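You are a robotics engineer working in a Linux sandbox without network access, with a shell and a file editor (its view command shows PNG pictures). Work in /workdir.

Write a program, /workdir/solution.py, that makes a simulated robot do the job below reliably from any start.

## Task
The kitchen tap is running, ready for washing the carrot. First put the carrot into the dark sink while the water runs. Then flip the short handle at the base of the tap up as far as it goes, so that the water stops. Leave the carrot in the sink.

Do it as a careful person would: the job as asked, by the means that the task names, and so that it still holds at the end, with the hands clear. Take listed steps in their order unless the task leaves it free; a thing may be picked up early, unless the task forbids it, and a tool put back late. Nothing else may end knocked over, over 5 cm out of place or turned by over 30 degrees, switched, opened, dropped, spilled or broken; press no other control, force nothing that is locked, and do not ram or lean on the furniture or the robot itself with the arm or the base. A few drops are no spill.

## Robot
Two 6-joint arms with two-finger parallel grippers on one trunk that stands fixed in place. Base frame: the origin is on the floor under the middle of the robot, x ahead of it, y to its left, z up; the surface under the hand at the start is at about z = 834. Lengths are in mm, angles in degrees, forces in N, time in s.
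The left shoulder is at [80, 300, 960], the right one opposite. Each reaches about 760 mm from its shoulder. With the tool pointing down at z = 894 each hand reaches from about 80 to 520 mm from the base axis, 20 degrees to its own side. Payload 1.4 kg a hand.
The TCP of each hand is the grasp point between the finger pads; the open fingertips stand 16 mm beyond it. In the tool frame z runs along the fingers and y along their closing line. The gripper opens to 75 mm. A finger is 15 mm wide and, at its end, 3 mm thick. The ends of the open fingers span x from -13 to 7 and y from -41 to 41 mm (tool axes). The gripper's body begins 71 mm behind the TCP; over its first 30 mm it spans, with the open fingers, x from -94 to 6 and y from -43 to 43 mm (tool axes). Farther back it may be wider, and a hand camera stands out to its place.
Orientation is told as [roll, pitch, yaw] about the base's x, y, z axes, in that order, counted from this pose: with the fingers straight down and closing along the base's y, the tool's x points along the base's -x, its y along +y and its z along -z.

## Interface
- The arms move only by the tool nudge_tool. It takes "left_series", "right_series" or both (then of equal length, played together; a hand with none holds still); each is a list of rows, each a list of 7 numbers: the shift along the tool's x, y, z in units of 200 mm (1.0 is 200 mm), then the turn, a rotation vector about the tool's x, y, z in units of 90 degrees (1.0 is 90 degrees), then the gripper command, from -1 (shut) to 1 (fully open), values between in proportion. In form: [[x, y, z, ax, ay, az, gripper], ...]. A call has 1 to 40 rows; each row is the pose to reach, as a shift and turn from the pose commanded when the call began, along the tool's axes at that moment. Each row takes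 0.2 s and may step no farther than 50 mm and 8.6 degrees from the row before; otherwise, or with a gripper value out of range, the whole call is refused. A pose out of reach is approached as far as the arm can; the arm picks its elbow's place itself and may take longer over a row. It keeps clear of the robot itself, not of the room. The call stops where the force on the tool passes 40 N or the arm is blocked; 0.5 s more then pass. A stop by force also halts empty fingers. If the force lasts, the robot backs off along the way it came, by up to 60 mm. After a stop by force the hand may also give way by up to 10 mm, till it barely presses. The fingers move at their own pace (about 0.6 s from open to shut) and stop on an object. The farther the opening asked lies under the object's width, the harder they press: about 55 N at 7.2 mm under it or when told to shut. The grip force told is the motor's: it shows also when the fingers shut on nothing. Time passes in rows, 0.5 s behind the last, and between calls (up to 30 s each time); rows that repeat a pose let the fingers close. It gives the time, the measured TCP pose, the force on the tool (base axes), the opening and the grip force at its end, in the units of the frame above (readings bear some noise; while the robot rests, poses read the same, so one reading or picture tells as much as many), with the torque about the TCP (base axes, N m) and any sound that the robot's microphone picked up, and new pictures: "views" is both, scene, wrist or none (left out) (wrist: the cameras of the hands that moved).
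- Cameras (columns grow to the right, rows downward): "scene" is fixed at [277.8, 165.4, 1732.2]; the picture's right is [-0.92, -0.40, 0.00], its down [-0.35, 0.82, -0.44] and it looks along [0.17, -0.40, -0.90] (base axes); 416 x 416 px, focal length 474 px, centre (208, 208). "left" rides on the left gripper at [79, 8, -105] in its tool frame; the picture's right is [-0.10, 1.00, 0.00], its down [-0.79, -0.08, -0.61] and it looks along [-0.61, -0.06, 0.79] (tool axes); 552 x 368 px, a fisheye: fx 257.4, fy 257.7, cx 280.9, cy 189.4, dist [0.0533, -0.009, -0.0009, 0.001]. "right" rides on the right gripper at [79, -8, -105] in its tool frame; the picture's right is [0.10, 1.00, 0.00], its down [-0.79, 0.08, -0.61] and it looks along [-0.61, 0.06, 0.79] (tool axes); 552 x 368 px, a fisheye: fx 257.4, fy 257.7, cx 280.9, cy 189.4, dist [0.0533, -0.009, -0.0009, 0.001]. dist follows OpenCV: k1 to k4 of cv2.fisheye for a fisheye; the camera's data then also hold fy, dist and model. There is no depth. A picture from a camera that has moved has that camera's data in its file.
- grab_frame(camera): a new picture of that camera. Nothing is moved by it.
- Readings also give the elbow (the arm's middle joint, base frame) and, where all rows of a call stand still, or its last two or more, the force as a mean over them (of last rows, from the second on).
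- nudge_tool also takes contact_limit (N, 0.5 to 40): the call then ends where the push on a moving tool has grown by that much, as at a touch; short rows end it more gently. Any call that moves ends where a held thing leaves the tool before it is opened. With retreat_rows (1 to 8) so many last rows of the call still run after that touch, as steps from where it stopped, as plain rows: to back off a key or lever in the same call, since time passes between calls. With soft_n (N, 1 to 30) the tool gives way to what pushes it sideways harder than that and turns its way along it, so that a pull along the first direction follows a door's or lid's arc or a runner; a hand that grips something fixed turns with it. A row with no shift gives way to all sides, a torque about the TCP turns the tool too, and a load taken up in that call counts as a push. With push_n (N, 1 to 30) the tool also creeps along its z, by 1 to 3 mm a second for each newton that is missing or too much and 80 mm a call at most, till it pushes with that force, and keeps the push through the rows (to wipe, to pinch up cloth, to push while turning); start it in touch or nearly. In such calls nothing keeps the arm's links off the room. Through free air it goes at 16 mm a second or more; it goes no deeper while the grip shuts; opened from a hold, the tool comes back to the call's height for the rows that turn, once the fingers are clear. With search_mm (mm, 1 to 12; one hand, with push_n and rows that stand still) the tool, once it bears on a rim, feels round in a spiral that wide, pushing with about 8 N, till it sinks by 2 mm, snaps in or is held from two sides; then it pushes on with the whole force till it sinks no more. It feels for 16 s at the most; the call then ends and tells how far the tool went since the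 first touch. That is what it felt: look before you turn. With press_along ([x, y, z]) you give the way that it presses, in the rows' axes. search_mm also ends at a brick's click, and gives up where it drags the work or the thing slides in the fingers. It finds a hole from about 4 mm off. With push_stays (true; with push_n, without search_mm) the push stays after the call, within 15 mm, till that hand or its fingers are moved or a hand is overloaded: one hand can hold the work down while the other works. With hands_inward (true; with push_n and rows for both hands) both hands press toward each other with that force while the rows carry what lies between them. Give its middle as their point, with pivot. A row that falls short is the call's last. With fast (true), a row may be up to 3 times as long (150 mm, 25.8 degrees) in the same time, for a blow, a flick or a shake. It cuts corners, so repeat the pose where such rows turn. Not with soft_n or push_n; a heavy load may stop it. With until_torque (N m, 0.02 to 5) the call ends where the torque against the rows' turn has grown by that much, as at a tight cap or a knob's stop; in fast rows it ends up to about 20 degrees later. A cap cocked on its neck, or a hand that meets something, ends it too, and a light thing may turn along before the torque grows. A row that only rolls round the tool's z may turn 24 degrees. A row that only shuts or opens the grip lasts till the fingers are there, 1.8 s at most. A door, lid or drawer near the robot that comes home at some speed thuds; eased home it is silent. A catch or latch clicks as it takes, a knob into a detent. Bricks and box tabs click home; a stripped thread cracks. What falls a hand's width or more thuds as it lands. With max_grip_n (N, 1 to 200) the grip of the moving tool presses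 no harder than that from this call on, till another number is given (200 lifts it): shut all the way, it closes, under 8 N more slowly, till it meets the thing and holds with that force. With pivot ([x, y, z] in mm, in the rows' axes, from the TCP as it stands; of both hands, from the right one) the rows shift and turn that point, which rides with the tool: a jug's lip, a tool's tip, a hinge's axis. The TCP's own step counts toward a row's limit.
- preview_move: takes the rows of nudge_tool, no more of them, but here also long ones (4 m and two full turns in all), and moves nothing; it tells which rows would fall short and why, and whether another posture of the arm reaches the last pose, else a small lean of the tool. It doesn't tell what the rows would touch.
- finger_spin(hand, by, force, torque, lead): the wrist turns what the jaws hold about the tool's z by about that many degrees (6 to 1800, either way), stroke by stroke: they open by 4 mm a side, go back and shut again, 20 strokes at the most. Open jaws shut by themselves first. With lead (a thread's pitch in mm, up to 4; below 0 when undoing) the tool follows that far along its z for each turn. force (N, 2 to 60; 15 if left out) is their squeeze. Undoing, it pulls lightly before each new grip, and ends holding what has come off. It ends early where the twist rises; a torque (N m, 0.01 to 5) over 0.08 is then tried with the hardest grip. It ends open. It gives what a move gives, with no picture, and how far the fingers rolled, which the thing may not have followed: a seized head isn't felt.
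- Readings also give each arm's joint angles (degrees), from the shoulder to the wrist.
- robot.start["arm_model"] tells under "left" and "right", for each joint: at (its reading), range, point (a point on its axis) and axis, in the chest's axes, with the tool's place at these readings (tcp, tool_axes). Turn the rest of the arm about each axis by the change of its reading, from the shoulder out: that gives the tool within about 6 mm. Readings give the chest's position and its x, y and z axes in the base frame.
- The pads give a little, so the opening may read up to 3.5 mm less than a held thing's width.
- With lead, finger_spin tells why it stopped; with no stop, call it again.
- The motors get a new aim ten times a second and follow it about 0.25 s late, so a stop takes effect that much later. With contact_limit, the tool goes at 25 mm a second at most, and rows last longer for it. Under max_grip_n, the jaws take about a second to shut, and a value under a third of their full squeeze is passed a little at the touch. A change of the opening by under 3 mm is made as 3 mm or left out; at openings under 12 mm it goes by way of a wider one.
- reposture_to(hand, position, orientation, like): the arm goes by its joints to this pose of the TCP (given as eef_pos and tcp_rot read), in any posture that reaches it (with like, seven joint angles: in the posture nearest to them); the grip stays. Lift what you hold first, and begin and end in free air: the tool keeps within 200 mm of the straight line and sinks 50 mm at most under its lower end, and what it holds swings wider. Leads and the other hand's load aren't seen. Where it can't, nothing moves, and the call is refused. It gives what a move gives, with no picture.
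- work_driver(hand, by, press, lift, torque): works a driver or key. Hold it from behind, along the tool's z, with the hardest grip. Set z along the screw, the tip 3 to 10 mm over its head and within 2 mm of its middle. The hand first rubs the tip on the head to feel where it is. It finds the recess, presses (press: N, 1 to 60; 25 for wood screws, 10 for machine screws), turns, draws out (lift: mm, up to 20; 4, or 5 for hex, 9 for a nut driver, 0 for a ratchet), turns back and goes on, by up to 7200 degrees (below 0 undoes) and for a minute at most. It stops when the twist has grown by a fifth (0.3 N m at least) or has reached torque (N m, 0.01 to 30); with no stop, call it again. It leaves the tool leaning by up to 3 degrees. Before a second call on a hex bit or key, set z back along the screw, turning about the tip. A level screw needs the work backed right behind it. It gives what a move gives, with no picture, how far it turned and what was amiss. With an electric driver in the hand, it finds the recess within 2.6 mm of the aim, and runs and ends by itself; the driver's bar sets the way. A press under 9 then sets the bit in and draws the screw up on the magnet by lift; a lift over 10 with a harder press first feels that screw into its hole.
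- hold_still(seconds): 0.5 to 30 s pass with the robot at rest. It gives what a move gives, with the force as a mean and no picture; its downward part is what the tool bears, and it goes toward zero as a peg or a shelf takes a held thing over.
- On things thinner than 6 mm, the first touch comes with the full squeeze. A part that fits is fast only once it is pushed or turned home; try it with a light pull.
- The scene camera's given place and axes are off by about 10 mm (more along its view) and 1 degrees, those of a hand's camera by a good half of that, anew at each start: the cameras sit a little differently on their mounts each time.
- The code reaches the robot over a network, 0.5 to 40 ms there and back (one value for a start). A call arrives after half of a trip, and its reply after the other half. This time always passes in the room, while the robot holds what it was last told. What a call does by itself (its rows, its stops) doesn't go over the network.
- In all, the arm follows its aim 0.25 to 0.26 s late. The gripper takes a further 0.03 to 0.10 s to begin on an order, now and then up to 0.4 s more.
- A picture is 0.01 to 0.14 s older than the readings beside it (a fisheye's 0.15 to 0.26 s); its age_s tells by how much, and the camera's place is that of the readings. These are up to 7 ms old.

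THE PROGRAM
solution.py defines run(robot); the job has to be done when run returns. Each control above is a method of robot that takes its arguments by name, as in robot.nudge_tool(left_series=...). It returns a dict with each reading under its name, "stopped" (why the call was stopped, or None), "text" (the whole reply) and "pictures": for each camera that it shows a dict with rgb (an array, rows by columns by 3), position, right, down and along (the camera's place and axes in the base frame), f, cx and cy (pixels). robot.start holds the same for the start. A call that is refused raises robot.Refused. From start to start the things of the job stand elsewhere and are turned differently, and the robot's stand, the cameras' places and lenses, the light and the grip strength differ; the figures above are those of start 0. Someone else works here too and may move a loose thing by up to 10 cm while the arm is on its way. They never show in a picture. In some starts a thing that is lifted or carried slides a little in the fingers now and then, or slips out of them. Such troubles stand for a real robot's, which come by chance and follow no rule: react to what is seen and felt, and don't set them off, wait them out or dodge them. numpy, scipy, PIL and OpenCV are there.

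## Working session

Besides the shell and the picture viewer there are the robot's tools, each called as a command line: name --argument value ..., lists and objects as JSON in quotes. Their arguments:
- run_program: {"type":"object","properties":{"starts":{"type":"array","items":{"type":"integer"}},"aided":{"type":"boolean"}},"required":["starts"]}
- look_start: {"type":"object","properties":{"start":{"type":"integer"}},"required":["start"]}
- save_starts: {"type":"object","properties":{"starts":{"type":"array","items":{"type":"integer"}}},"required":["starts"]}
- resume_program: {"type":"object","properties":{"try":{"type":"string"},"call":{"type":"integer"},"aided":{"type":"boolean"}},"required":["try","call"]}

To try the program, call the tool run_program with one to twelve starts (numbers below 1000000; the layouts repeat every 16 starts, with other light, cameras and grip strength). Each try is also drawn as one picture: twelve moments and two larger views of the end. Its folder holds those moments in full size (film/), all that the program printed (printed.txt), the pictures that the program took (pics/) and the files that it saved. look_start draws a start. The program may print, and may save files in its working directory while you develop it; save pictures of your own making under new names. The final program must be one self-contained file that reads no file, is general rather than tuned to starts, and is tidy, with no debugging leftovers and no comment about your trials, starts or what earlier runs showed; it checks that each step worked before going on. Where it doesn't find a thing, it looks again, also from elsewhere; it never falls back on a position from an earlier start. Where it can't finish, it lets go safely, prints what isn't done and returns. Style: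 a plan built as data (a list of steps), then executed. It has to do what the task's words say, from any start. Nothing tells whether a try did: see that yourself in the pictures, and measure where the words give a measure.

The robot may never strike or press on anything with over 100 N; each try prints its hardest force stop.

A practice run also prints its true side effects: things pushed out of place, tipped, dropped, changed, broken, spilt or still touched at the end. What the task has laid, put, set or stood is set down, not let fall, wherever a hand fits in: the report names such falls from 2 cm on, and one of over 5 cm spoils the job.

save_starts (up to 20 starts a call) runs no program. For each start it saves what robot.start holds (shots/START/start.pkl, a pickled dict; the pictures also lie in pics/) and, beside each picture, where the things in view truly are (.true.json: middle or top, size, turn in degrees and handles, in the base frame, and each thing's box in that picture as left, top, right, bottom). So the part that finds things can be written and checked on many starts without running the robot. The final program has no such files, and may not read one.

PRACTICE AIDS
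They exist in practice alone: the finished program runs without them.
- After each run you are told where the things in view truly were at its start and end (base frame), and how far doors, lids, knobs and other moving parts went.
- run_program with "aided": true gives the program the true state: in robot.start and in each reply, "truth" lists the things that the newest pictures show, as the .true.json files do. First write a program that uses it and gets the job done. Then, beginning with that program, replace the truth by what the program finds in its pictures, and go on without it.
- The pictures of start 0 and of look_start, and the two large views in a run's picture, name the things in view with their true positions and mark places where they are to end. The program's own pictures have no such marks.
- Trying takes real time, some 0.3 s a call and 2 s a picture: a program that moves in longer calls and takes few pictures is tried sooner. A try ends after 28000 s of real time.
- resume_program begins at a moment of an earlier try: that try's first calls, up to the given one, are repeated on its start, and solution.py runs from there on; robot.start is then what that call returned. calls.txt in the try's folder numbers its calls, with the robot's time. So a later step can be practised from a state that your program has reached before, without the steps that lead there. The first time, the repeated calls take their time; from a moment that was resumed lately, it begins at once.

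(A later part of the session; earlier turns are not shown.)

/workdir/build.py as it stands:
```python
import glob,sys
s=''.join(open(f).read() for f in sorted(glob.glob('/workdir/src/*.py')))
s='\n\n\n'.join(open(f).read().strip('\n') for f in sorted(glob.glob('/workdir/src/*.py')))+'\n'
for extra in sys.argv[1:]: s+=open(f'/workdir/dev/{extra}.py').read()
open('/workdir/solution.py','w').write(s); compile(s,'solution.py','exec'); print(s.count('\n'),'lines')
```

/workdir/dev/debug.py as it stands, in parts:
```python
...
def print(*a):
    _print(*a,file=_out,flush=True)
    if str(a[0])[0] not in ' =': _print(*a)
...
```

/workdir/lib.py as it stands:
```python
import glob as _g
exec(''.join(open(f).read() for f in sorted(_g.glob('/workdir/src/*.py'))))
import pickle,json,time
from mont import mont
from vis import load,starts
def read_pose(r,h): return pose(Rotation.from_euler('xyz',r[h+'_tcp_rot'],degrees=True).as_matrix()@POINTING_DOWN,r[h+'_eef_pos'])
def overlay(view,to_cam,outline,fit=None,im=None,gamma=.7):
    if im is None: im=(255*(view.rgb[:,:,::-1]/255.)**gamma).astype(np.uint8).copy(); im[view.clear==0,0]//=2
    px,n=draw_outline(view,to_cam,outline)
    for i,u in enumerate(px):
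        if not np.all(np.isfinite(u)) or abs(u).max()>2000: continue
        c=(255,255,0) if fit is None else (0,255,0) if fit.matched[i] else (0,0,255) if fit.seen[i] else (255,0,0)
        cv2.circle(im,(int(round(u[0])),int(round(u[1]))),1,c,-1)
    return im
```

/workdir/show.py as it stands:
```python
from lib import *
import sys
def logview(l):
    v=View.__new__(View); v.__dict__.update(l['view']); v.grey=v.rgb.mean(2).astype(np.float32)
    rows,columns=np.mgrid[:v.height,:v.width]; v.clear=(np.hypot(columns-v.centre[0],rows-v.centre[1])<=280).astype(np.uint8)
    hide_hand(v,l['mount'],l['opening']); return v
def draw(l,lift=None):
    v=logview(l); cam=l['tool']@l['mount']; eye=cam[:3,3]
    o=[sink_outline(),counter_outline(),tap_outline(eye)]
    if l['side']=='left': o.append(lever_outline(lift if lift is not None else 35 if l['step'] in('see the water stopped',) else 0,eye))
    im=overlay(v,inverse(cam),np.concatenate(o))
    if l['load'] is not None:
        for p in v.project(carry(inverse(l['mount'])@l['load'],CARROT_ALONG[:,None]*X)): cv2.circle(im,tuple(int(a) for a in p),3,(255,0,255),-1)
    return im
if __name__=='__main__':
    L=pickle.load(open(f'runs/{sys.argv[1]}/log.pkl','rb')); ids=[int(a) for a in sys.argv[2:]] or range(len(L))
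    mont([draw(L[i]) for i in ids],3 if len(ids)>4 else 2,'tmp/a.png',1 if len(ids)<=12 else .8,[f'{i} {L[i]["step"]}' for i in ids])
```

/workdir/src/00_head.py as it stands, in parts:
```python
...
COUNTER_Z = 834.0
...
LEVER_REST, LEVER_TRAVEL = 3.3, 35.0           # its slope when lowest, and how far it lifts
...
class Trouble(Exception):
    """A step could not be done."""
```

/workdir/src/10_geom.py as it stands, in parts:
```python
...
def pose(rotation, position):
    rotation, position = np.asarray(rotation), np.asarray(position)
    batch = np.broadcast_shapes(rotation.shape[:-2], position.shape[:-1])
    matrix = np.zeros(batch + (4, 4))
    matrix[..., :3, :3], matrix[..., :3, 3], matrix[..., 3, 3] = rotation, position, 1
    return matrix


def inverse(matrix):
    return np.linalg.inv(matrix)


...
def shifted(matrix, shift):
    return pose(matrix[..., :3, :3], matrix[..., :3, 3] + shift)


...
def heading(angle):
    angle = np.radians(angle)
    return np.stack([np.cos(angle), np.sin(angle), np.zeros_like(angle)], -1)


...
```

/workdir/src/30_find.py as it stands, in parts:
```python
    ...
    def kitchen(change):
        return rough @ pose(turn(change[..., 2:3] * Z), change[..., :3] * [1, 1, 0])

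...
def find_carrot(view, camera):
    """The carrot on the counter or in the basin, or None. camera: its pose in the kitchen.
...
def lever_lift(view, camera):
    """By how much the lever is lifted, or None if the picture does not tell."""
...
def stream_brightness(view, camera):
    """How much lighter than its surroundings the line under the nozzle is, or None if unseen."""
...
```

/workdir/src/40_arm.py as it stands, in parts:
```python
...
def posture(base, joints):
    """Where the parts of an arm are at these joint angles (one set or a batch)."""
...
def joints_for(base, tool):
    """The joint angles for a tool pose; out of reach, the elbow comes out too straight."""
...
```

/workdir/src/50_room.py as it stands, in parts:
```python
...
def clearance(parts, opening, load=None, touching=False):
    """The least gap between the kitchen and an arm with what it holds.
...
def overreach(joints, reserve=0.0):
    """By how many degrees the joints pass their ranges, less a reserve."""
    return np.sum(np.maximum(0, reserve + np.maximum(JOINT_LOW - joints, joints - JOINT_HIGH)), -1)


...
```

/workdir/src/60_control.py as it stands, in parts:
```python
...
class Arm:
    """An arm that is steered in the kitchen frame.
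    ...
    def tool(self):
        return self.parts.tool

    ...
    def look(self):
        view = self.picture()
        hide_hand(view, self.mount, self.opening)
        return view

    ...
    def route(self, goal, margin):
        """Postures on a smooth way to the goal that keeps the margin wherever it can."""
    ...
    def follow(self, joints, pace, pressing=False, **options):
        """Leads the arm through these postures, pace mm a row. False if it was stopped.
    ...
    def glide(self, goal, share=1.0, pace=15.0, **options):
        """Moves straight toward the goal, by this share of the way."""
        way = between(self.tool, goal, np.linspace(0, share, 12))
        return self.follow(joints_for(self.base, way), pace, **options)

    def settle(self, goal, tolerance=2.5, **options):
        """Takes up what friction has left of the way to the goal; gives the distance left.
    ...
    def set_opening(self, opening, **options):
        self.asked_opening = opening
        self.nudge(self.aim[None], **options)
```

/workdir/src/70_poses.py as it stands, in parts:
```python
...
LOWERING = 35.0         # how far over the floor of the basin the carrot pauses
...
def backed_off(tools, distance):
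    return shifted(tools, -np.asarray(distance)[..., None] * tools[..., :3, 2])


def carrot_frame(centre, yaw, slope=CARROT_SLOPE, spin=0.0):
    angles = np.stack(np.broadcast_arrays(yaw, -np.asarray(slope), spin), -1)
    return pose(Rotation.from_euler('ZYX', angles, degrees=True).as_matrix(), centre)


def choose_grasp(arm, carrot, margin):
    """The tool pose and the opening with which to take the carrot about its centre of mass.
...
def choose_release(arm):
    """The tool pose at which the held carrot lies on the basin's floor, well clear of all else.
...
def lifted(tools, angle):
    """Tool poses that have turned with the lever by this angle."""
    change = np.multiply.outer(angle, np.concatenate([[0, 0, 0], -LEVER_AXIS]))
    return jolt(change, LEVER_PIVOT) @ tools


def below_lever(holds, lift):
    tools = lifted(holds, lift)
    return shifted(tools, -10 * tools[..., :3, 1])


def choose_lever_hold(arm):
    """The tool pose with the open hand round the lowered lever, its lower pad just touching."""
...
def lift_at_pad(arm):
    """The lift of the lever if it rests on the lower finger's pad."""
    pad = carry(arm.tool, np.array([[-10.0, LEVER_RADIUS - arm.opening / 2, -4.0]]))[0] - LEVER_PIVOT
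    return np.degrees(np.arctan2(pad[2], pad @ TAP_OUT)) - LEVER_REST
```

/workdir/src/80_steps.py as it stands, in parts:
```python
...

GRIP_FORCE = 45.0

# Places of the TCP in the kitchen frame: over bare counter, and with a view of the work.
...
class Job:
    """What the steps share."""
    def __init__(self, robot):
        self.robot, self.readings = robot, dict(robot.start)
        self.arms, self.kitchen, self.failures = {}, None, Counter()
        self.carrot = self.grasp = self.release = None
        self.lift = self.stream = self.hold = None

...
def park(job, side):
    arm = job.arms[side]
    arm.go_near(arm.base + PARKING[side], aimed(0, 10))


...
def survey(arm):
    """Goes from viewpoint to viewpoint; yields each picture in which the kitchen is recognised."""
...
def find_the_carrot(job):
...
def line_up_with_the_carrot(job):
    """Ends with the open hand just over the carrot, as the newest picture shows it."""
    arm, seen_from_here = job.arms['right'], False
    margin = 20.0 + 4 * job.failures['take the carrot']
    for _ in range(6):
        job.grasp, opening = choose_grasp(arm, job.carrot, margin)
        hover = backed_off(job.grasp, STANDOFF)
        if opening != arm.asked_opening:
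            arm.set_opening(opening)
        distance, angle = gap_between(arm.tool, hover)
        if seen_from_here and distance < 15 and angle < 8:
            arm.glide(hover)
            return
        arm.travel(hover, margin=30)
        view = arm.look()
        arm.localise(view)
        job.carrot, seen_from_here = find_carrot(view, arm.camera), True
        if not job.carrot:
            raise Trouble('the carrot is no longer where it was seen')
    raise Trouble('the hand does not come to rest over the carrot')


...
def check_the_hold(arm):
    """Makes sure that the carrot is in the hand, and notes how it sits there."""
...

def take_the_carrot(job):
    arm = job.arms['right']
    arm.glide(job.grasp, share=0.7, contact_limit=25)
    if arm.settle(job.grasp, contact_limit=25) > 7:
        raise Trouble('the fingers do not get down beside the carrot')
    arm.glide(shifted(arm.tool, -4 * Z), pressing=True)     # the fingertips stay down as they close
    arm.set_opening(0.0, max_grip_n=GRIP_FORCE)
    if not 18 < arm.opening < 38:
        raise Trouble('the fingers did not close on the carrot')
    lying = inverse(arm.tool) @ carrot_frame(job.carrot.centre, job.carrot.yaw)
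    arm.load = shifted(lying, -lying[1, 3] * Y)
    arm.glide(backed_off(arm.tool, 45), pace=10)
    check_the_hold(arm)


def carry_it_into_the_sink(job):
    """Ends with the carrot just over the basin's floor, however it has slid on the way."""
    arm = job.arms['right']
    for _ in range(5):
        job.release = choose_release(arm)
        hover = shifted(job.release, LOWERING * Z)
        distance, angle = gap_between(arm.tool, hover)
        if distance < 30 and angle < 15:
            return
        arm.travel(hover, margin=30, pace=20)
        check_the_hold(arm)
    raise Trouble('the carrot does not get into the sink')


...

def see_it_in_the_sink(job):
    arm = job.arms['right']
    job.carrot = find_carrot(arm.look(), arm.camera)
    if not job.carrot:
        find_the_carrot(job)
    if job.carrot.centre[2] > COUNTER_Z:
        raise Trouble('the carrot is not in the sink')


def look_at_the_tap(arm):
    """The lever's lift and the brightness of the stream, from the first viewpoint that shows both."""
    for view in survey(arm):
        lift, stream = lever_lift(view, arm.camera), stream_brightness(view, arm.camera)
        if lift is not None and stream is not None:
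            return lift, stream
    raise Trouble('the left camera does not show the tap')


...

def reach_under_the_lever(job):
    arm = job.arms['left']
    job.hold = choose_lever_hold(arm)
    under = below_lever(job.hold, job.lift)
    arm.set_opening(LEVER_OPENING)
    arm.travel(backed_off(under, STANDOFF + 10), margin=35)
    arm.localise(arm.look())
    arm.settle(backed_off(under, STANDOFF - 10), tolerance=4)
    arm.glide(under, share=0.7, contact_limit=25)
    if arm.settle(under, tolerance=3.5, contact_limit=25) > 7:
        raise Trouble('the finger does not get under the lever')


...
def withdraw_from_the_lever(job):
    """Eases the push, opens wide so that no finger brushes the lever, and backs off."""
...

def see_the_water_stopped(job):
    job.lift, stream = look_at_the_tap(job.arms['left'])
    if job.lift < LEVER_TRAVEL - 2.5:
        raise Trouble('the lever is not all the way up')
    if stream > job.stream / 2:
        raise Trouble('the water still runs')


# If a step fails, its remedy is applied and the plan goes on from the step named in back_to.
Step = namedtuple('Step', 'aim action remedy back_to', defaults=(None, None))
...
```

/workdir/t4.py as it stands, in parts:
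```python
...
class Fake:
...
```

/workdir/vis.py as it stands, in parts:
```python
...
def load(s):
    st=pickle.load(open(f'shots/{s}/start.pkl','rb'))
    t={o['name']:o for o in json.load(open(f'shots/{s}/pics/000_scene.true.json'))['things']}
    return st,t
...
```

```bash
cd /workdir && python - <<'E'
p='src/80_steps.py'; s=open(p).read()
s=s.replace("self.arms, self.kitchen, self.failures = {}, None, Counter()\n        self.carrot = self.grasp = self.release = None",
            "self.arms, self.kitchen = {}, None\n        self.carrot = self.grasp = self.release = None\n        self.grasp_margin = 20.0")
s=s.replace("    margin = 20.0 + 4 * job.failures['take the carrot']\n","")
s=s.replace("choose_grasp(arm, job.carrot, margin)","choose_grasp(arm, job.carrot, job.grasp_margin)")
old=s[s.index("def take_the_carrot"):s.index("def carry_it_into_the_sink")]
new='''def reach_down_to_the_carrot(job):
    """Should the arm be held up, its next try keeps farther from the kitchen."""
    arm = job.arms['right']
    arm.glide(job.grasp, share=0.7, contact_limit=25)
    if arm.settle(job.grasp, contact_limit=25) > 7:
        job.grasp_margin += 4
        raise Trouble('the fingers do not get down beside the carrot')


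def pick_it_up(job):
    """A light push keeps the fingertips down on the counter while they close."""
    arm = job.arms['right']
    arm.glide(shifted(arm.tool, -4 * Z), pressing=True)
    arm.set_opening(0.0, max_grip_n=GRIP_FORCE)
    if not 18 < arm.opening < 38:
        raise Trouble('the fingers did not close on the carrot')
    lying = inverse(arm.tool) @ carrot_frame(job.carrot.centre, job.carrot.yaw)
    arm.load = shifted(lying, -lying[1, 3] * Y)
    arm.glide(backed_off(arm.tool, 45), pace=10)
    check_the_hold(arm)


'''
s=s.replace(old,new)
old=s[s.index("def see_it_in_the_sink"):s.index("def look_at_the_tap")]
new='''def carrot_is_in_the_sink(job):
    return job.carrot.centre[2] < COUNTER_Z


def see_it_in_the_sink(job):
    arm = job.arms['right']
    job.carrot = find_carrot(arm.look(), arm.camera)
    if not job.carrot:
        find_the_carrot(job)
    if not carrot_is_in_the_sink(job):
        raise Trouble('the carrot is not in the sink')


'''
s=s.replace(old,new)
old=s[s.index("# If a step fails"):]
new='''def clear_the_hands(job):
    for side in job.arms:
        park(job, side)


# ---------------------------------------------------------------- the plan

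# If a step fails, its remedy is applied and the plan goes on from the step named in back_to,
# or else with the same step. A step is left out where its condition `unless` holds.
Step = namedtuple('Step', 'aim action remedy back_to unless', defaults=(None, None, None))
CarrotStep = partial(Step, remedy=free_the_right_hand, back_to='find the carrot',
                     unless=carrot_is_in_the_sink)
LeverStep = partial(Step, remedy=withdraw_from_the_lever, back_to='reach under the lever')

PLAN = [
    Step('find the sink', find_the_sink),
    Step('raise the hands', raise_the_hands),
    Step('draw the left arm back', partial(park, side='left')),
    Step('calibrate the right camera', partial(calibrate, side='right')),
    Step('find the carrot', find_the_carrot),
    CarrotStep('line up with the carrot', line_up_with_the_carrot),
    CarrotStep('reach down to it', reach_down_to_the_carrot),
    CarrotStep('pick it up', pick_it_up),
    CarrotStep('carry it into the sink', carry_it_into_the_sink),
    CarrotStep('set it down', set_it_down),
    CarrotStep('see it in the sink', see_it_in_the_sink),
    Step('draw the right arm back', partial(park, side='right')),
    Step('calibrate the left camera', partial(calibrate, side='left')),
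    Step('find the lever', find_the_lever),
    LeverStep('reach under the lever', reach_under_the_lever),
    LeverStep('lift the lever', lift_the_lever),
    LeverStep('see the water stopped', see_the_water_stopped),
    Step('draw the left arm back again', partial(park, side='left')),
]
FAILURES_ALLOWED = 4        # for each step


def attempt(job, aim, action):
    """Carries out an action; False, with the reason printed, if it fails."""
    try:
        action(job)
    except (Trouble, job.robot.Refused) as trouble:
        print(f'Could not {aim}: {trouble}.')
        return False
    return True


def run(robot):
    job, aims, failures, at = Job(robot), [step.aim for step in PLAN], Counter(), 0
    while at < len(PLAN):
        step = PLAN[at]
        if (step.unless and step.unless(job)) or attempt(job, step.aim, step.action):
            at += 1
            continue
        if step.remedy:
            attempt(job, 'free the hand', step.remedy)
        failures[step.aim] += 1
        if failures[step.aim] > FAILURES_ALLOWED:
            attempt(job, 'clear the hands', clear_the_hands)
            print('Giving up. Not done:', ', '.join(aims[at:]) + '.')
            return
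        at = aims.index(step.back_to or step.aim)
    print('The carrot lies in the sink and the tap is shut.')
'''
s=s.replace(old,new)
open(p,'w').write(s)
E
cat > t6.py <<'E'
from t4 import *
import sys
st,t=load(0)
for sx in [int(sys.argv[1]),int(sys.argv[1])+50]:
  for sy in (-132,-82,-32,18,68,118,168):
    K=pose(np.eye(3),[sx,sy,0]); a=Arm(Fake(st),dict(st),'right',K); l=Arm(Fake(st),dict(st),'left',K)
    a.load=pose(np.diag([-1.,1,-1]),[0,0,4.])
    r=choose_release(a); qr=joints_for(a.base,r); C=r@a.load
    h=choose_lever_hold(l); Q=[joints_for(l.base,T) for T in (backed_off(below_lever(h,0.),70),below_lever(h,0.),lifted(h,40),backed_off(lifted(h,35),60))]
    print(sx,sy,'release',C[:3,3],'clr %.0f over %.0f'%(clearance(posture(a.base,qr),50,a.load,True),overreach(qr)),'| lever clr',[int(clearance(posture(l.base,q),56,None,True)) for q in Q],'over',[int(overreach(q)) for q in Q],Q[1].round(),flush=True)
E
export OMP_NUM_THREADS=1 OPENBLAS_NUM_THREADS=1; (python t6.py 474 > tmp/o1 & python t6.py 574 >tmp/o2; wait); cat tmp/o1 tmp/o2
```

```text
474 -132 release [ -1.6  74.2 675.3] clr 40 over 0 | lever clr [30, 29, 21, 45] over [0, 0, 0, 0] [-48.  78.  51. -38.  -3.  87.]
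474 -82 release [ -2.6  74.2 675.3] clr 39 over 0 | lever clr [30, 29, 21, 45] over [0, 0, 0, 0] [-44.  69.  71. -48.   0.  87.]
474 -32 release [-35.9  64.5 675.3] clr 39 over 0 | lever clr [31, 29, 21, 45] over [0, 0, 0, 0] [-40.  63.  85. -56.   4.  87.]
474 18 release [-41.3  49.8 675.7] clr 40 over 0 | lever clr [31, 29, 21, 45] over [0, 0, 0, 0] [-35.  58.  96. -62.   9.  87.]
474 68 release [-26.6 -69.2 675.4] clr 34 over 0 | lever clr [33, 29, 21, 45] over [0, 0, 0, 0] [-30.  54. 105. -66.  14.  87.]
474 118 release [ -5.5 -41.5 675.9] clr 34 over 0 | lever clr [40, 28, 20, 43] over [0, 0, 0, 0] [-24.  51. 112. -68.  20.  88.]
474 168 release [ -6.4 -22.  679.4] clr 34 over 0 | lever clr [45, 28, 20, 42] over [0, 0, 0, 0] [-18.  48. 117. -69.  27.  89.]
524 -132 release [  1.7  73.1 675.3] clr 40 over 0 | lever clr [30, 34, 24, 45] over [0, 14, 14, 0] [-44.  96.  14. -18.   0.  87.]
524 -82 release [ -3.4  72.8 675.3] clr 36 over 0 | lever clr [31, 29, 21, 45] over [0, 0, 0, 0] [-41.  78.  51. -37.   4.  87.]
524 -32 release [-42.6  51.7 675.6] clr 40 over 0 | lever clr [31, 29, 21, 45] over [0, 0, 0, 0] [-37.  70.  68. -46.   8.  87.]
524 18 release [-33.7 -67.4 675.6] clr 34 over 0 | lever clr [31, 29, 21, 45] over [0, 0, 0, 0] [-32.  65.  81. -53.  12.  87.]
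524 68 release [-11.6 -34.8 676.6] clr 34 over 0 | lever clr [32, 29, 21, 45] over [0, 0, 0, 0] [-27.  60.  90. -58.  17.  87.]
524 118 release [-59.3 -86.7 676.2] clr 30 over 0 | lever clr [32, 29, 21, 45] over [0, 0, 0, 0] [-22.  57.  97. -62.  22.  88.]
524 168 release [-52.2 -82.3 678. ] clr 23 over 0 | lever clr [32, 29, 21, 45] over [0, 0, 0, 0] [-16.  55. 103. -65.  28.  88.]
574 -132 release [-46.1  57.4 675.3] clr 40 over 0 | lever clr [31, 36, 37, 45] over [0, 14, 14, 0] [-41.  96.  14. -17.   3.  87.]
574 -82 release [-46.6 -59.7 675.3] clr 35 over 0 | lever clr [31, 37, 28, 45] over [0, 14, 14, 0] [-38.  96.  14. -17.   7.  87.]
574 -32 release [-54.  -61.8 675.3] clr 35 over 0 | lever clr [31, 30, 21, 45] over [0, 0, 0, 0] [-34.  82.  43. -33.  11.  87.]
574 18 release [-52.  -75.3 675.3] clr 33 over 0 | lever clr [32, 29, 21, 45] over [0, 0, 0, 0] [-30.  74.  61. -42.  15.  87.]
574 68 release [-48.1 -84.4 675.3] clr 33 over 0 | lever clr [32, 29, 21, 45] over [0, 0, 0, 0] [-25.  68.  72. -48.  19.  88.]
574 118 release [-44.1 -79.4 678. ] clr 30 over 0 | lever clr [32, 29, 21, 45] over [0, 0, 0, 0] [-20.  65.  80. -52.  24.  88.]
574 168 release [-30.5 -84.3 680.3] clr 23 over 0 | lever clr [32, 29, 21, 45] over [0, 0, 0, 0] [-15.  62.  86. -56.  29.  88.]
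624 -132 release [-46.7 -55.8 675.3] clr 35 over 0 | lever clr [31, 35, 66, 65] over [14, 14, 14, 14] [-38.  95.  14. -17.   6.  87.]
624 -82 release [-46.6 -58.1 675.3] clr 38 over 0 | lever clr [31, 34, 49, 45] over [0, 14, 14, 9] [-35.  95.  14. -17.  10.  87.]
624 -32 release [-42.2 -69.6 676. ] clr 34 over 0 | lever clr [31, 37, 37, 45] over [0, 14, 14, 0] [-31.  96.  14. -17.  13.  87.]
624 18 release [-35.3 -74.7 677.7] clr 33 over 0 | lever clr [32, 29, 29, 45] over [0, 14, 14, 0] [-27.  96.  14. -17.  17.  87.]
624 68 release [-26.4 -83.9 679.7] clr 31 over 0 | lever clr [31, 28, 21, 45] over [0, 0, 0, 0] [-23.  80.  46. -34.  20.  88.]
624 118 release [-24.3 -79.7 682.4] clr 26 over 0 | lever clr [32, 29, 21, 45] over [0, 0, 0, 0] [-18.  75.  58. -40.  26.  88.]
624 168 release [ 17.8 -70.7 685.5] clr 19 over 14 | lever clr [32, 29, 21, 45] over [0, 0, 0, 0] [-13.  71.  65. -44.  31.  88.]
```

```bash
cd /workdir && python - <<'E'
p='src/80_steps.py'; s=open(p).read()
s=s.replace("self.lift = self.stream = self.hold = None","self.lift = self.running = self.hold = None")
old=s[s.index("def look_at_the_tap"):s.index("def reach_under_the_lever")]
new='''def look_at_the_tap(job):
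    """Notes the lever's lift and whether the water runs, from the first view that shows both."""
    arm = job.arms['left']
    for view in survey(arm):
        lift, stream = lever_lift(view, arm.camera), stream_brightness(view, arm.camera)
        if lift is not None and stream is not None:
            job.lift, job.running = lift, stream > FAINTEST_STREAM
            return
    raise Trouble('the left camera does not show the tap')


'''
s=s.replace(old,new)
old=s[s.index("def see_the_water_stopped"):s.index("def clear_the_hands")]
new='''def tap_is_shut(job):
    return job.lift > LEVER_TRAVEL - 2.5 and not job.running


def see_the_water_stopped(job):
    look_at_the_tap(job)
    if not tap_is_shut(job):
        raise Trouble('the water still runs' if job.running else 'the lever is not all the way up')


'''
s=s.replace(old,new)
s=s.replace("LeverStep = partial(Step, remedy=withdraw_from_the_lever, back_to='reach under the lever')","LeverStep = partial(Step, remedy=withdraw_from_the_lever, back_to='look at the tap',\n                    unless=tap_is_shut)")
s=s.replace("Step('find the lever', find_the_lever),","Step('look at the tap', look_at_the_tap),")
s=s.replace("GRIP_FORCE = 45.0\n","GRIP_FORCE = 45.0       # N\nFAINTEST_STREAM = 0.3   # the least stream_brightness that counts as running water\n")
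open(p,'w').write(s)
E
cat > dev/fault.py <<'E'

_LAY=[(456,-312),(414,-204),(402,-237),(380,-249),(489,-208),(373,-234),(516,-216),(443,-375),(535,-273),(531,-257),(461,-332),(447,-224),(509,-223),(541,-247),(455,-241),(410,-219)]
_FAULTS={0:('late',0,-28),1:('late',60,0),2:('early',40,70),4:('late',0,60),5:('drop',.12),6:('drop',.3),8:('drop',.5),10:('drop',.75),11:('late',-45,0),14:('half',),15:('early',90,30),13:('late',25,0),9:('drop',.22),12:('drop',.4)}
_F={}
def _once():
    r=not _F.get('done'); _F['done']=True; return r
def _fw(st):
    def g(job):
        if 'f' not in _F:
            c=[t for t in job.robot.start['truth'] if t['name']=='carrot']
            c=c[0]['centre'][:2]; _F['f']=_FAULTS.get(int(np.argmin(np.linalg.norm(np.array(_LAY)-c,axis=1))),('none',)); print('FAULT',_F['f'])
        f=_F['f']
        if f[0]=='late' and st.aim=='reach down to it' and _once():
            d=f[1]*heading(job.carrot.yaw)+f[2]*heading(job.carrot.yaw+90)
            if d[1]<-15 and f[2]: d=-d
            job.grasp=shifted(job.grasp,d); job.carrot=job.carrot._replace(centre=job.carrot.centre+d); job.arms['right'].glide(backed_off(job.grasp,60)); job.arms['right'].settle(backed_off(job.grasp,60))
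        if f[0]=='early' and st.aim=='line up with the carrot' and _once():
            job.carrot=job.carrot._replace(centre=job.carrot.centre+[f[1],f[2],0])
        if f[0]=='drop' and st.aim=='carry it into the sink' and _once():
            arm=job.arms['right']; w=arm.route(shifted(choose_release(arm),LOWERING*Z),30); arm.follow(w[:int(f[1]*80)],20)
            print('drop at',arm.tool[:3,3]); arm.set_opening(40); arm.set_opening(0.0)
        if f[0]=='half' and st.aim=='lift the lever' and _once():
            arm=job.arms['left']
            for k in range(3): arm.glide(lifted(job.hold, lift_at_pad(arm) + 8), pace=8, pressing=True)
            return withdraw_from_the_lever(job)
        return st.action(job)
    return st._replace(action=g)
PLAN=[_fw(s) for s in PLAN]
E
python build.py debug fault
```

```text
1424 lines
```

run_program --starts '[0,1,2,4,5,6,8,10,11,14]' --aided true

```text
start 0: the program ran to its end; ended at 152 s after 88 calls; force stops 0; side effects: none; picture: runs/013_start0/film.png
truly, at the start (base frame, mm): carrot middle [456.0, -312.0, 850.0], turned 162.0 degrees; sink top [524.0, -32.0, 661.0], turned -90.0 degrees; kitchen tap lever middle [672.0, -82.0, 883.0], turned to 35.0 degrees (shut 0.0, open 35.0); laundry soap bottle middle [465.0, 308.0, 916.0], turned -80.0 degrees; air freshener pot middle [485.0, 420.0, 990.0], turned -90.0 degrees; sink plug middle [600.0, -200.0, 676.0], turned -90.0 degrees; pothos plant middle [590.0, 438.0, 1116.0], turned -90.0 degrees; kitchen tap spout middle [648.0, -107.0, 1072.0], turned to 0.0 degrees (shut 0.0, open -45.0)
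truly, at the end (base frame, mm): carrot middle [469.0, 44.0, 677.0], turned -86.0 degrees; sink top [524.0, -32.0, 661.0], turned -90.0 degrees; kitchen tap lever middle [678.0, -77.0, 903.0], turned to 0.0 degrees (shut 0.0, open 35.0); laundry soap bottle middle [465.0, 308.0, 916.0], turned -80.0 degrees; air freshener pot middle [485.0, 420.0, 990.0], turned -90.0 degrees; pothos plant middle [590.0, 438.0, 1116.0], turned -90.0 degrees
truly, parts that move: kitchen tap lever turns from 0 (shut) to 35 (open) degrees: 35 at the start, -0 to 35 on the way, 0 at the end; kitchen tap spout turns from 0 (shut) to -45 (open) degrees: 0 at the start, 0 to 0 on the way, 0 at the end; right sink cabinet door turns from 0 (shut) to 90 (open) degrees: 0 at the start, 0 to 0 on the way, 0 at the end; left sink cabinet door turns from 0 (shut) to 90 (open) degrees: 0 at the start, 0 to 0 on the way, 0 at the end
FAULT ('late', 0, -28)
Could not reach down to it: the fingers do not get down beside the carrot.
The carrot lies in the sink and the tap is shut.

start 1: the program ran to its end; ended at 134 s after 74 calls; force stops 0; side effects: carrot was dropped, not set down; carrot was let fall 6 cm into its place; picture: runs/013_start1/film.png
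truly, at the start (base frame, mm): carrot middle [414.0, -204.0, 850.0], turned -122.0 degrees; sink top [574.0, 118.0, 661.0], turned -90.0 degrees; kitchen tap lever middle [722.0, 68.0, 883.0], turned to 35.0 degrees (shut 0.0, open 35.0); laundry soap bottle middle [515.0, 458.0, 916.0], turned -80.0 degrees; air freshener pot middle [535.0, 570.0, 990.0], turned -90.0 degrees; sink plug middle [650.0, -50.0, 676.0], turned -90.0 degrees; middle fridge door middle [359.0, -604.0, 834.0], turned to 0.0 degrees (shut 0.0, open 92.0); pothos plant middle [640.0, 588.0, 1116.0], turned -90.0 degrees; kitchen tap spout middle [698.0, 43.0, 1072.0], turned to 0.0 degrees (shut 0.0, open -45.0); left sink cabinet door middle [329.0, 331.0, 448.0], turned to 0.0 degrees (shut 0.0, open 90.0)
truly, at the end (base frame, mm): carrot middle [515.0, 219.0, 677.0], turned -76.0 degrees; sink top [574.0, 118.0, 661.0], turned -90.0 degrees; kitchen tap lever middle [728.0, 73.0, 903.0], turned to 0.0 degrees (shut 0.0, open 35.0); laundry soap bottle middle [515.0, 458.0, 916.0], turned -80.0 degrees; middle fridge door middle [359.0, -604.0, 834.0], turned to 0.0 degrees (shut 0.0, open 92.0); air freshener pot middle [535.0, 570.0, 990.0], turned -90.0 degrees
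truly, parts that move: kitchen tap lever turns from 0 (shut) to 35 (open) degrees: 35 at the start, -0 to 35 on the way, 0 at the end; middle fridge door turns from 0 (shut) to 92 (open) degrees: 0 at the start, 0 to 0 on the way, 0 at the end; kitchen tap spout turns from 0 (shut) to -45 (open) degrees: 0 at the start, 0 to 0 on the way, 0 at the end; left sink cabinet door turns from 0 (shut) to 90 (open) degrees: 0 at the start, 0 to 0 on the way, 0 at the end; right sink cabinet door turns from 0 (shut) to 90 (open) degrees: 0 at the start, 0 to 0 on the way, 0 at the end
FAULT ('late', 60, 0)
The carrot lies in the sink and the tap is shut.

start 2: the program ran to its end; ended at 141 s after 74 calls; force stops 0; side effects: none; picture: runs/013_start2/film.png
truly, at the start (base frame, mm): carrot middle [402.0, -237.0, 850.0], turned -36.0 degrees; sink top [574.0, 118.0, 661.0], turned -90.0 degrees; kitchen tap lever middle [722.0, 68.0, 883.0], turned to 35.0 degrees (shut 0.0, open 35.0); laundry soap bottle middle [515.0, 458.0, 916.0], turned -80.0 degrees; sink plug middle [650.0, -50.0, 676.0], turned -90.0 degrees; middle fridge door middle [359.0, -604.0, 834.0], turned to 0.0 degrees (shut 0.0, open 92.0); pothos plant middle [640.0, 588.0, 1116.0], turned -90.0 degrees; kitchen tap spout middle [698.0, 43.0, 1072.0], turned to 0.0 degrees (shut 0.0, open -45.0); left sink cabinet door middle [329.0, 331.0, 448.0], turned to 0.0 degrees (shut 0.0, open 90.0)
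truly, at the end (base frame, mm): carrot middle [542.0, 57.0, 677.0], turned 102.0 degrees; sink top [574.0, 118.0, 661.0], turned -90.0 degrees; kitchen tap lever middle [728.0, 73.0, 903.0], turned to 0.0 degrees (shut 0.0, open 35.0); laundry soap bottle middle [515.0, 458.0, 916.0], turned -80.0 degrees; air freshener pot middle [535.0, 570.0, 990.0], turned -90.0 degrees; middle fridge door middle [359.0, -604.0, 834.0], turned to 0.0 degrees (shut 0.0, open 92.0)
truly, parts that move: kitchen tap lever turns from 0 (shut) to 35 (open) degrees: 35 at the start, -0 to 35 on the way, 0 at the end; middle fridge door turns from 0 (shut) to 92 (open) degrees: 0 at the start, 0 to 0 on the way, 0 at the end; kitchen tap spout turns from 0 (shut) to -45 (open) degrees: 0 at the start, 0 to 0 on the way, 0 at the end; left sink cabinet door turns from 0 (shut) to 90 (open) degrees: 0 at the start, 0 to 0 on the way, 0 at the end; chiller drawer slides from 0 (shut) to 271 (open) mm: 0 at the start, 0 to 0 on the way, 0 at the end
FAULT ('early', 40, 70)
The carrot lies in the sink and the tap is shut.

start 4: the program ran to its end; ended at 157 s after 88 calls; force stops 0; side effects: none; picture: runs/013_start4/film.png
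truly, at the start (base frame, mm): carrot middle [489.0, -208.0, 850.0], turned 73.0 degrees; sink top [574.0, 118.0, 661.0], turned -90.0 degrees; kitchen tap lever middle [722.0, 68.0, 883.0], turned to 35.0 degrees (shut 0.0, open 35.0); laundry soap bottle middle [515.0, 458.0, 916.0], turned -80.0 degrees; air freshener pot middle [535.0, 570.0, 990.0], turned -90.0 degrees; sink plug middle [650.0, -50.0, 676.0], turned -90.0 degrees; middle fridge door middle [359.0, -604.0, 834.0], turned to 0.0 degrees (shut 0.0, open 92.0); pothos plant middle [640.0, 588.0, 1116.0], turned -90.0 degrees; kitchen tap spout middle [698.0, 43.0, 1072.0], turned to 0.0 degrees (shut 0.0, open -45.0); left sink cabinet door middle [329.0, 331.0, 448.0], turned to 0.0 degrees (shut 0.0, open 90.0)
truly, at the end (base frame, mm): carrot middle [523.0, 59.0, 677.0], turned -76.0 degrees; sink top [574.0, 118.0, 661.0], turned -90.0 degrees; kitchen tap lever middle [728.0, 73.0, 903.0], turned to 0.0 degrees (shut 0.0, open 35.0); laundry soap bottle middle [515.0, 458.0, 916.0], turned -80.0 degrees; air freshener pot middle [535.0, 570.0, 990.0], turned -90.0 degrees; middle fridge door middle [359.0, -604.0, 834.0], turned to 0.0 degrees (shut 0.0, open 92.0)
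truly, parts that move: kitchen tap lever turns from 0 (shut) to 35 (open) degrees: 35 at the start, -0 to 35 on the way, 0 at the end; middle fridge door turns from 0 (shut) to 92 (open) degrees: 0 at the start, 0 to 0 on the way, 0 at the end; kitchen tap spout turns from 0 (shut) to -45 (open) degrees: 0 at the start, 0 to 0 on the way, 0 at the end; left sink cabinet door turns from 0 (shut) to 90 (open) degrees: 0 at the start, 0 to 0 on the way, 0 at the end
FAULT ('late', 0, 60)
Could not pick it up: the fingers did not close on the carrot.
The carrot lies in the sink and the tap is shut.

start 5: the program ran to its end; ended at 173 s after 95 calls; force stops 0; side effects: none; picture: runs/013_start5/film.png
truly, at the start (base frame, mm): carrot middle [373.0, -234.0, 850.0], turned -33.0 degrees; sink top [524.0, 68.0, 661.0], turned -90.0 degrees; kitchen tap lever middle [672.0, 18.0, 883.0], turned to 35.0 degrees (shut 0.0, open 35.0); laundry soap bottle middle [465.0, 408.0, 916.0], turned -80.0 degrees; air freshener pot middle [485.0, 520.0, 990.0], turned -90.0 degrees; pothos plant middle [590.0, 538.0, 1116.0], turned -90.0 degrees; middle fridge door middle [309.0, -654.0, 834.0], turned to 0.0 degrees (shut 0.0, open 92.0); sink plug middle [600.0, -100.0, 676.0], turned -90.0 degrees; kitchen tap spout middle [648.0, -7.0, 1072.0], turned to 0.0 degrees (shut 0.0, open -45.0)
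truly, at the end (base frame, mm): carrot middle [498.0, 41.0, 677.0], turned -57.0 degrees; sink top [524.0, 68.0, 661.0], turned -90.0 degrees; kitchen tap lever middle [678.0, 23.0, 903.0], turned to 0.0 degrees (shut 0.0, open 35.0); laundry soap bottle middle [465.0, 408.0, 916.0], turned -80.0 degrees; air freshener pot middle [485.0, 520.0, 990.0], turned -90.0 degrees; middle fridge door middle [309.0, -654.0, 834.0], turned to 0.0 degrees (shut 0.0, open 92.0)
truly, parts that move: kitchen tap lever turns from 0 (shut) to 35 (open) degrees: 35 at the start, -0 to 35 on the way, 0 at the end; middle fridge door turns from 0 (shut) to 92 (open) degrees: 0 at the start, 0 to 0 on the way, 0 at the end; kitchen tap spout turns from 0 (shut) to -45 (open) degrees: 0 at the start, 0 to 0 on the way, 0 at the end; chiller drawer slides from 0 (shut) to 271 (open) mm: 0 at the start, 0 to 0 on the way, 0 at the end
FAULT ('drop', 0.12)
drop at [-136.5 -270.7 887.1]
Could not carry it into the sink: the carrot has slipped out of the fingers.
The carrot lies in the sink and the tap is shut.

start 6: the program ran to its end; ended at 201 s after 105 calls; force stops 0; side effects: none; picture: runs/013_start6/film.png
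truly, at the start (base frame, mm): carrot middle [516.0, -216.0, 850.0], turned -8.0 degrees; sink top [524.0, 68.0, 661.0], turned -90.0 degrees; kitchen tap lever middle [672.0, 18.0, 883.0], turned to 35.0 degrees (shut 0.0, open 35.0); laundry soap bottle middle [465.0, 408.0, 916.0], turned -80.0 degrees; air freshener pot middle [485.0, 520.0, 990.0], turned -90.0 degrees; middle fridge door middle [309.0, -654.0, 834.0], turned to 0.0 degrees (shut 0.0, open 92.0); pothos plant middle [590.0, 538.0, 1116.0], turned -90.0 degrees; sink plug middle [600.0, -100.0, 676.0], turned -90.0 degrees; kitchen tap spout middle [648.0, -7.0, 1072.0], turned to 0.0 degrees (shut 0.0, open -45.0)
truly, at the end (base frame, mm): carrot middle [496.0, 79.0, 677.0], turned -64.0 degrees; sink top [524.0, 68.0, 661.0], turned -90.0 degrees; kitchen tap lever middle [678.0, 23.0, 903.0], turned to 0.0 degrees (shut 0.0, open 35.0); laundry soap bottle middle [465.0, 408.0, 916.0], turned -80.0 degrees; air freshener pot middle [485.0, 520.0, 990.0], turned -90.0 degrees; middle fridge door middle [309.0, -654.0, 834.0], turned to 0.0 degrees (shut 0.0, open 92.0)
truly, parts that move: kitchen tap lever turns from 0 (shut) to 35 (open) degrees: 35 at the start, -0 to 35 on the way, 0 at the end; middle fridge door turns from 0 (shut) to 92 (open) degrees: 0 at the start, 0 to 0 on the way, 0 at the end; kitchen tap spout turns from 0 (shut) to -45 (open) degrees: 0 at the start, 0 to 0 on the way, -0 at the end; right sink cabinet door turns from 0 (shut) to 90 (open) degrees: 0 at the start, 0 to 0 on the way, 0 at the end; left sink cabinet door turns from 0 (shut) to 90 (open) degrees: 0 at the start, 0 to 0 on the way, 0 at the end
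FAULT ('drop', 0.3)
drop at [-146.9 -261.6 906.2]
Could not carry it into the sink: the carrot has slipped out of the fingers.
The carrot lies in the sink and the tap is shut.

start 8: the program ran to its end; ended at 173 s after 99 calls; force stops 0; side effects: none; picture: runs/013_start8/film.png
truly, at the start (base frame, mm): carrot middle [535.0, -273.0, 850.0], turned 27.0 degrees; sink top [524.0, 68.0, 661.0], turned -90.0 degrees; kitchen tap lever middle [672.0, 18.0, 883.0], turned to 35.0 degrees (shut 0.0, open 35.0); laundry soap bottle middle [465.0, 408.0, 916.0], turned -80.0 degrees; air freshener pot middle [485.0, 520.0, 990.0], turned -90.0 degrees; pothos plant middle [590.0, 538.0, 1116.0], turned -90.0 degrees; middle fridge door middle [309.0, -654.0, 834.0], turned to 0.0 degrees (shut 0.0, open 92.0); sink plug middle [600.0, -100.0, 676.0], turned -90.0 degrees; kitchen tap spout middle [648.0, -7.0, 1072.0], turned to 0.0 degrees (shut 0.0, open -45.0)
truly, at the end (base frame, mm): carrot middle [455.0, 8.0, 674.0], turned -83.0 degrees; sink top [524.0, 68.0, 661.0], turned -90.0 degrees; kitchen tap lever middle [678.0, 23.0, 903.0], turned to 0.0 degrees (shut 0.0, open 35.0); laundry soap bottle middle [465.0, 408.0, 916.0], turned -80.0 degrees; air freshener pot middle [485.0, 520.0, 990.0], turned -90.0 degrees; middle fridge door middle [309.0, -654.0, 834.0], turned to 0.0 degrees (shut 0.0, open 92.0)
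truly, parts that move: kitchen tap lever turns from 0 (shut) to 35 (open) degrees: 35 at the start, -0 to 35 on the way, 0 at the end; middle fridge door turns from 0 (shut) to 92 (open) degrees: 0 at the start, 0 to 0 on the way, 0 at the end; kitchen tap spout turns from 0 (shut) to -45 (open) degrees: 0 at the start, 0 to 0 on the way, 0 at the end
FAULT ('drop', 0.5)
drop at [-129.2 -191.6 885.0]
Could not carry it into the sink: the carrot has slipped out of the fingers.
The carrot lies in the sink and the tap is shut.

start 10: the program ran to its end; ended at 134 s after 70 calls; force stops 0; side effects: carrot was dropped, not set down; carrot was let fall 13 cm into its place; picture: runs/013_start10/film.png
truly, at the start (base frame, mm): carrot middle [461.0, -332.0, 850.0], turned 156.0 degrees; sink top [524.0, 18.0, 661.0], turned -90.0 degrees; kitchen tap lever middle [672.0, -32.0, 883.0], turned to 35.0 degrees (shut 0.0, open 35.0); laundry soap bottle middle [465.0, 358.0, 916.0], turned -80.0 degrees; air freshener pot middle [485.0, 470.0, 990.0], turned -90.0 degrees; sink plug middle [600.0, -150.0, 676.0], turned -90.0 degrees; pothos plant middle [590.0, 488.0, 1116.0], turned -90.0 degrees; kitchen tap spout middle [648.0, -57.0, 1072.0], turned to 0.0 degrees (shut 0.0, open -45.0); middle fridge door middle [309.0, -704.0, 834.0], turned to 0.0 degrees (shut 0.0, open 92.0); chiller drawer middle [493.0, -689.0, 750.0], slid to 0.0 (shut 0.0, open 271.0); left sink cabinet door middle [279.0, 231.0, 448.0], turned to 0.0 degrees (shut 0.0, open 90.0)
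truly, at the end (base frame, mm): carrot middle [465.0, -7.0, 667.0], turned -122.0 degrees; sink top [524.0, 18.0, 661.0], turned -90.0 degrees; kitchen tap lever middle [678.0, -27.0, 903.0], turned to 0.0 degrees (shut 0.0, open 35.0); laundry soap bottle middle [465.0, 358.0, 916.0], turned -80.0 degrees; air freshener pot middle [485.0, 470.0, 990.0], turned -90.0 degrees; pothos plant middle [590.0, 488.0, 1116.0], turned -90.0 degrees
truly, parts that move: kitchen tap lever turns from 0 (shut) to 35 (open) degrees: 35 at the start, -0 to 35 on the way, 0 at the end; kitchen tap spout turns from 0 (shut) to -45 (open) degrees: 0 at the start, 0 to 0 on the way, 0 at the end; middle fridge door turns from 0 (shut) to 92 (open) degrees: 0 at the start, 0 to 0 on the way, 0 at the end; chiller drawer slides from 0 (shut) to 271 (open) mm: 0 at the start, 0 to 0 on the way, 0 at the end; left sink cabinet door turns from 0 (shut) to 90 (open) degrees: 0 at the start, 0 to 0 on the way, 0 at the end; right sink cabinet door turns from 0 (shut) to 90 (open) degrees: 0 at the start, 0 to 0 on the way, 0 at the end
FAULT ('drop', 0.75)
drop at [-45.8 -62.4 814.0]
Could not carry it into the sink: the carrot has slipped out of the fingers.
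The carrot lies in the sink and the tap is shut.

start 11: the program ran to its end; ended at 151 s after 87 calls; force stops 0; side effects: none; picture: runs/013_start11/film.png
truly, at the start (base frame, mm): carrot middle [447.0, -224.0, 850.0], turned 151.0 degrees; sink top [574.0, 118.0, 661.0], turned -90.0 degrees; kitchen tap lever middle [722.0, 68.0, 883.0], turned to 35.0 degrees (shut 0.0, open 35.0); laundry soap bottle middle [515.0, 458.0, 916.0], turned -80.0 degrees; air freshener pot middle [535.0, 570.0, 990.0], turned -90.0 degrees; sink plug middle [650.0, -50.0, 676.0], turned -90.0 degrees; middle fridge door middle [359.0, -604.0, 834.0], turned to 0.0 degrees (shut 0.0, open 92.0); pothos plant middle [640.0, 588.0, 1116.0], turned -90.0 degrees; kitchen tap spout middle [698.0, 43.0, 1072.0], turned to 0.0 degrees (shut 0.0, open -45.0); left sink cabinet door middle [329.0, 331.0, 448.0], turned to 0.0 degrees (shut 0.0, open 90.0)
truly, at the end (base frame, mm): carrot middle [548.0, -6.0, 677.0], turned 107.0 degrees; sink top [574.0, 118.0, 661.0], turned -90.0 degrees; kitchen tap lever middle [728.0, 73.0, 903.0], turned to 0.0 degrees (shut 0.0, open 35.0); laundry soap bottle middle [515.0, 458.0, 916.0], turned -80.0 degrees; air freshener pot middle [535.0, 570.0, 990.0], turned -90.0 degrees; middle fridge door middle [359.0, -604.0, 834.0], turned to 0.0 degrees (shut 0.0, open 92.0)
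truly, parts that move: kitchen tap lever turns from 0 (shut) to 35 (open) degrees: 35 at the start, -0 to 35 on the way, 0 at the end; middle fridge door turns from 0 (shut) to 92 (open) degrees: 0 at the start, 0 to 0 on the way, 0 at the end; kitchen tap spout turns from 0 (shut) to -45 (open) degrees: 0 at the start, 0 to 0 on the way, 0 at the end; left sink cabinet door turns from 0 (shut) to 90 (open) degrees: 0 at the start, 0 to 0 on the way, 0 at the end
FAULT ('late', -45, 0)
Could not reach down to it: the fingers do not get down beside the carrot.
The carrot lies in the sink and the tap is shut.

start 14: the program ran to its end; ended at 159 s after 90 calls; force stops 0; side effects: none; picture: runs/013_start14/film.png
truly, at the start (base frame, mm): carrot middle [455.0, -241.0, 850.0], turned 43.0 degrees; sink top [524.0, 68.0, 661.0], turned -90.0 degrees; kitchen tap lever middle [672.0, 18.0, 883.0], turned to 35.0 degrees (shut 0.0, open 35.0); laundry soap bottle middle [465.0, 408.0, 916.0], turned -80.0 degrees; air freshener pot middle [485.0, 520.0, 990.0], turned -90.0 degrees; pothos plant middle [590.0, 538.0, 1116.0], turned -90.0 degrees; middle fridge door middle [309.0, -654.0, 834.0], turned to 0.0 degrees (shut 0.0, open 92.0); sink plug middle [600.0, -100.0, 676.0], turned -90.0 degrees; kitchen tap spout middle [648.0, -7.0, 1072.0], turned to 0.0 degrees (shut 0.0, open -45.0)
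truly, at the end (base frame, mm): carrot middle [505.0, 49.0, 677.0], turned -65.0 degrees; sink top [524.0, 68.0, 661.0], turned -90.0 degrees; kitchen tap lever middle [678.0, 23.0, 903.0], turned to 0.0 degrees (shut 0.0, open 35.0); laundry soap bottle middle [465.0, 408.0, 916.0], turned -80.0 degrees; air freshener pot middle [485.0, 520.0, 990.0], turned -90.0 degrees; middle fridge door middle [309.0, -654.0, 834.0], turned to 0.0 degrees (shut 0.0, open 92.0)
truly, parts that move: kitchen tap lever turns from 0 (shut) to 35 (open) degrees: 35 at the start, -0 to 35 on the way, 0 at the end; middle fridge door turns from 0 (shut) to 92 (open) degrees: 0 at the start, 0 to 0 on the way, 0 at the end; kitchen tap spout turns from 0 (shut) to -45 (open) degrees: 0 at the start, 0 to 0 on the way, 0 at the end; right sink cabinet door turns from 0 (shut) to 90 (open) degrees: 0 at the start, 0 to 0 on the way, 0 at the end
FAULT ('half',)
Could not see the water stopped: the water still runs.
The carrot lies in the sink and the tap is shut.
```

```bash
cd /workdir; sed -n '/== reach down/,/== draw the right/p' runs/013_start1/trace.txt | cut -c1-190; python show.py 013_start1 2 3 4 5
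```

```text
== reach down to it
      r t36 n4 at [-200.4 -386.8 869.6] q [12.0 31.0 93.0 62.0 6.0 -26.0] lead [-0.2 0.6 0.4 -0.3 0.1 -0.5] F [0.0 0.0 2.0] w 58.1 clr -29 {'contact_limit': 25} 
      r t37 n2 at [-202.2 -388.7 853.5] q [11.0 32.0 96.0 59.0 6.0 -27.0] lead [-0.3 0.7 0.5 -0.6 0.2 -0.5] F [-0.0 1.0 3.0] w 57.9 clr -30 {'contact_limit': 25} 
== pick it up
      r t38 n1 at [-201.7 -388.8 853.3] q [11.0 32.0 96.0 59.0 6.0 -27.0] lead [-0.2 1.1 0.9 -1.2 0.2 -0.5] F [3.0 2.0 6.0] w 58.1 clr -30  
      r t39 n1 at [-204.2 -387.1 852.5] q [11.0 32.0 96.0 59.0 6.0 -27.0] lead [-0.3 0.9 0.9 -1.7 0.9 -0.3] F [-0.0 1.0 5.0] w 31.7 clr -29 {'max_grip_n': 45.0} 
      r t41 n6 at [-199.9 -381.7 894.6] q [12.0 30.0 88.0 69.0 6.0 -27.0] lead [0.1 -1.0 -0.5 0.3 -0.0 0.5] F [2.0 -0.0 -2.0] w 31.5 clr -26  
    find_held_carrot -> [p[-1.0 1.8 -9.6] x[4.6 -2.9 -8.4] z[-8.8 -0.2 -4.8]]
== carry it into the sink
    choose_release -> [p[-42.9 25.7 683.2] x[-0.4 -6.9 -7.2] z[2.0 7.0 -6.8]]
      r t53 n36 at [-42.6 24.1 714.9] q [38.0 86.0 32.0 22.0 -25.0 -35.0] lead [-0.2 -0.6 1.8 -2.1 -0.7 -0.1] F [-7.0 -5.0 2.0] w 31.5 clr 34  
    find_held_carrot -> None
    choose_release -> [p[-45.7 23.0 683.2] x[-0.5 -6.9 -7.2] z[1.8 7.0 -6.9]]
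== set it down
      r t56 n4 at [-46.7 22.3 689.5] q [38.0 90.0 30.0 21.0 -26.0 -35.0] lead [-0.1 -0.5 1.3 -1.5 -0.6 0.1] F [-9.0 -6.0 3.0] w 31.5 clr 16  
      r t57 n2 at [-46.4 22.9 685.4] q [38.0 91.0 28.0 22.0 -26.0 -35.0] lead [-0.2 -0.3 1.6 -2.0 -0.6 0.1] F [1.0 0.0 1.0] w 31.5 clr 12  
      r t58 n2 at [-44.8 23.8 684.8] q [38.0 91.0 28.0 21.0 -26.0 -35.0] lead [-0.1 0.7 0.7 -1.5 -0.5 0.1] F [-3.0 -3.0 3.0] w 31.5 clr 10  
      r t59 n2 at [-42.8 26.1 681.4] q [38.0 93.0 25.0 21.0 -27.0 -35.0] lead [-0.0 0.1 2.1 -0.9 0.1 0.1] F [8.0 6.0 0.0] w 31.5 clr 4  
      r t60 n3 at [-41.3 28.6 684.8] q [38.0 92.0 28.0 18.0 -27.0 -35.0] lead [0.0 1.8 -0.5 2.7 0.9 0.1] F [-1.0 0.0 4.0] w 31.5 clr 5  
      r t62 n4 at [-40.8 27.2 685.1] q [38.0 91.0 30.0 17.0 -27.0 -35.0] lead [0.2 1.0 -2.2 1.5 0.2 -0.0] F [-10.0 -8.0 3.0] w 31.5 clr 4  
      r t63 n1 at [-38.9 28.7 689.2] q [38.0 91.0 29.0 17.0 -27.0 -35.0] lead [0.1 0.8 -1.0 0.8 0.0 -0.0] F [6.0 5.0 -2.0] w 49.5 clr 8  
      r t65 n8 at [-56.8 -19.6 719.7] q [35.0 71.0 62.0 6.0 -29.0 -38.0] lead [-0.2 -0.7 -0.8 -0.2 -0.4 -0.2] F [7.0 4.0 -4.0] w 49.5 clr 21  
== see it in the sink
    find_carrot -> Carrot([-32.5 132.9 675.3] yaw -73 m0.19 s1.00)
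== draw the right arm back
```

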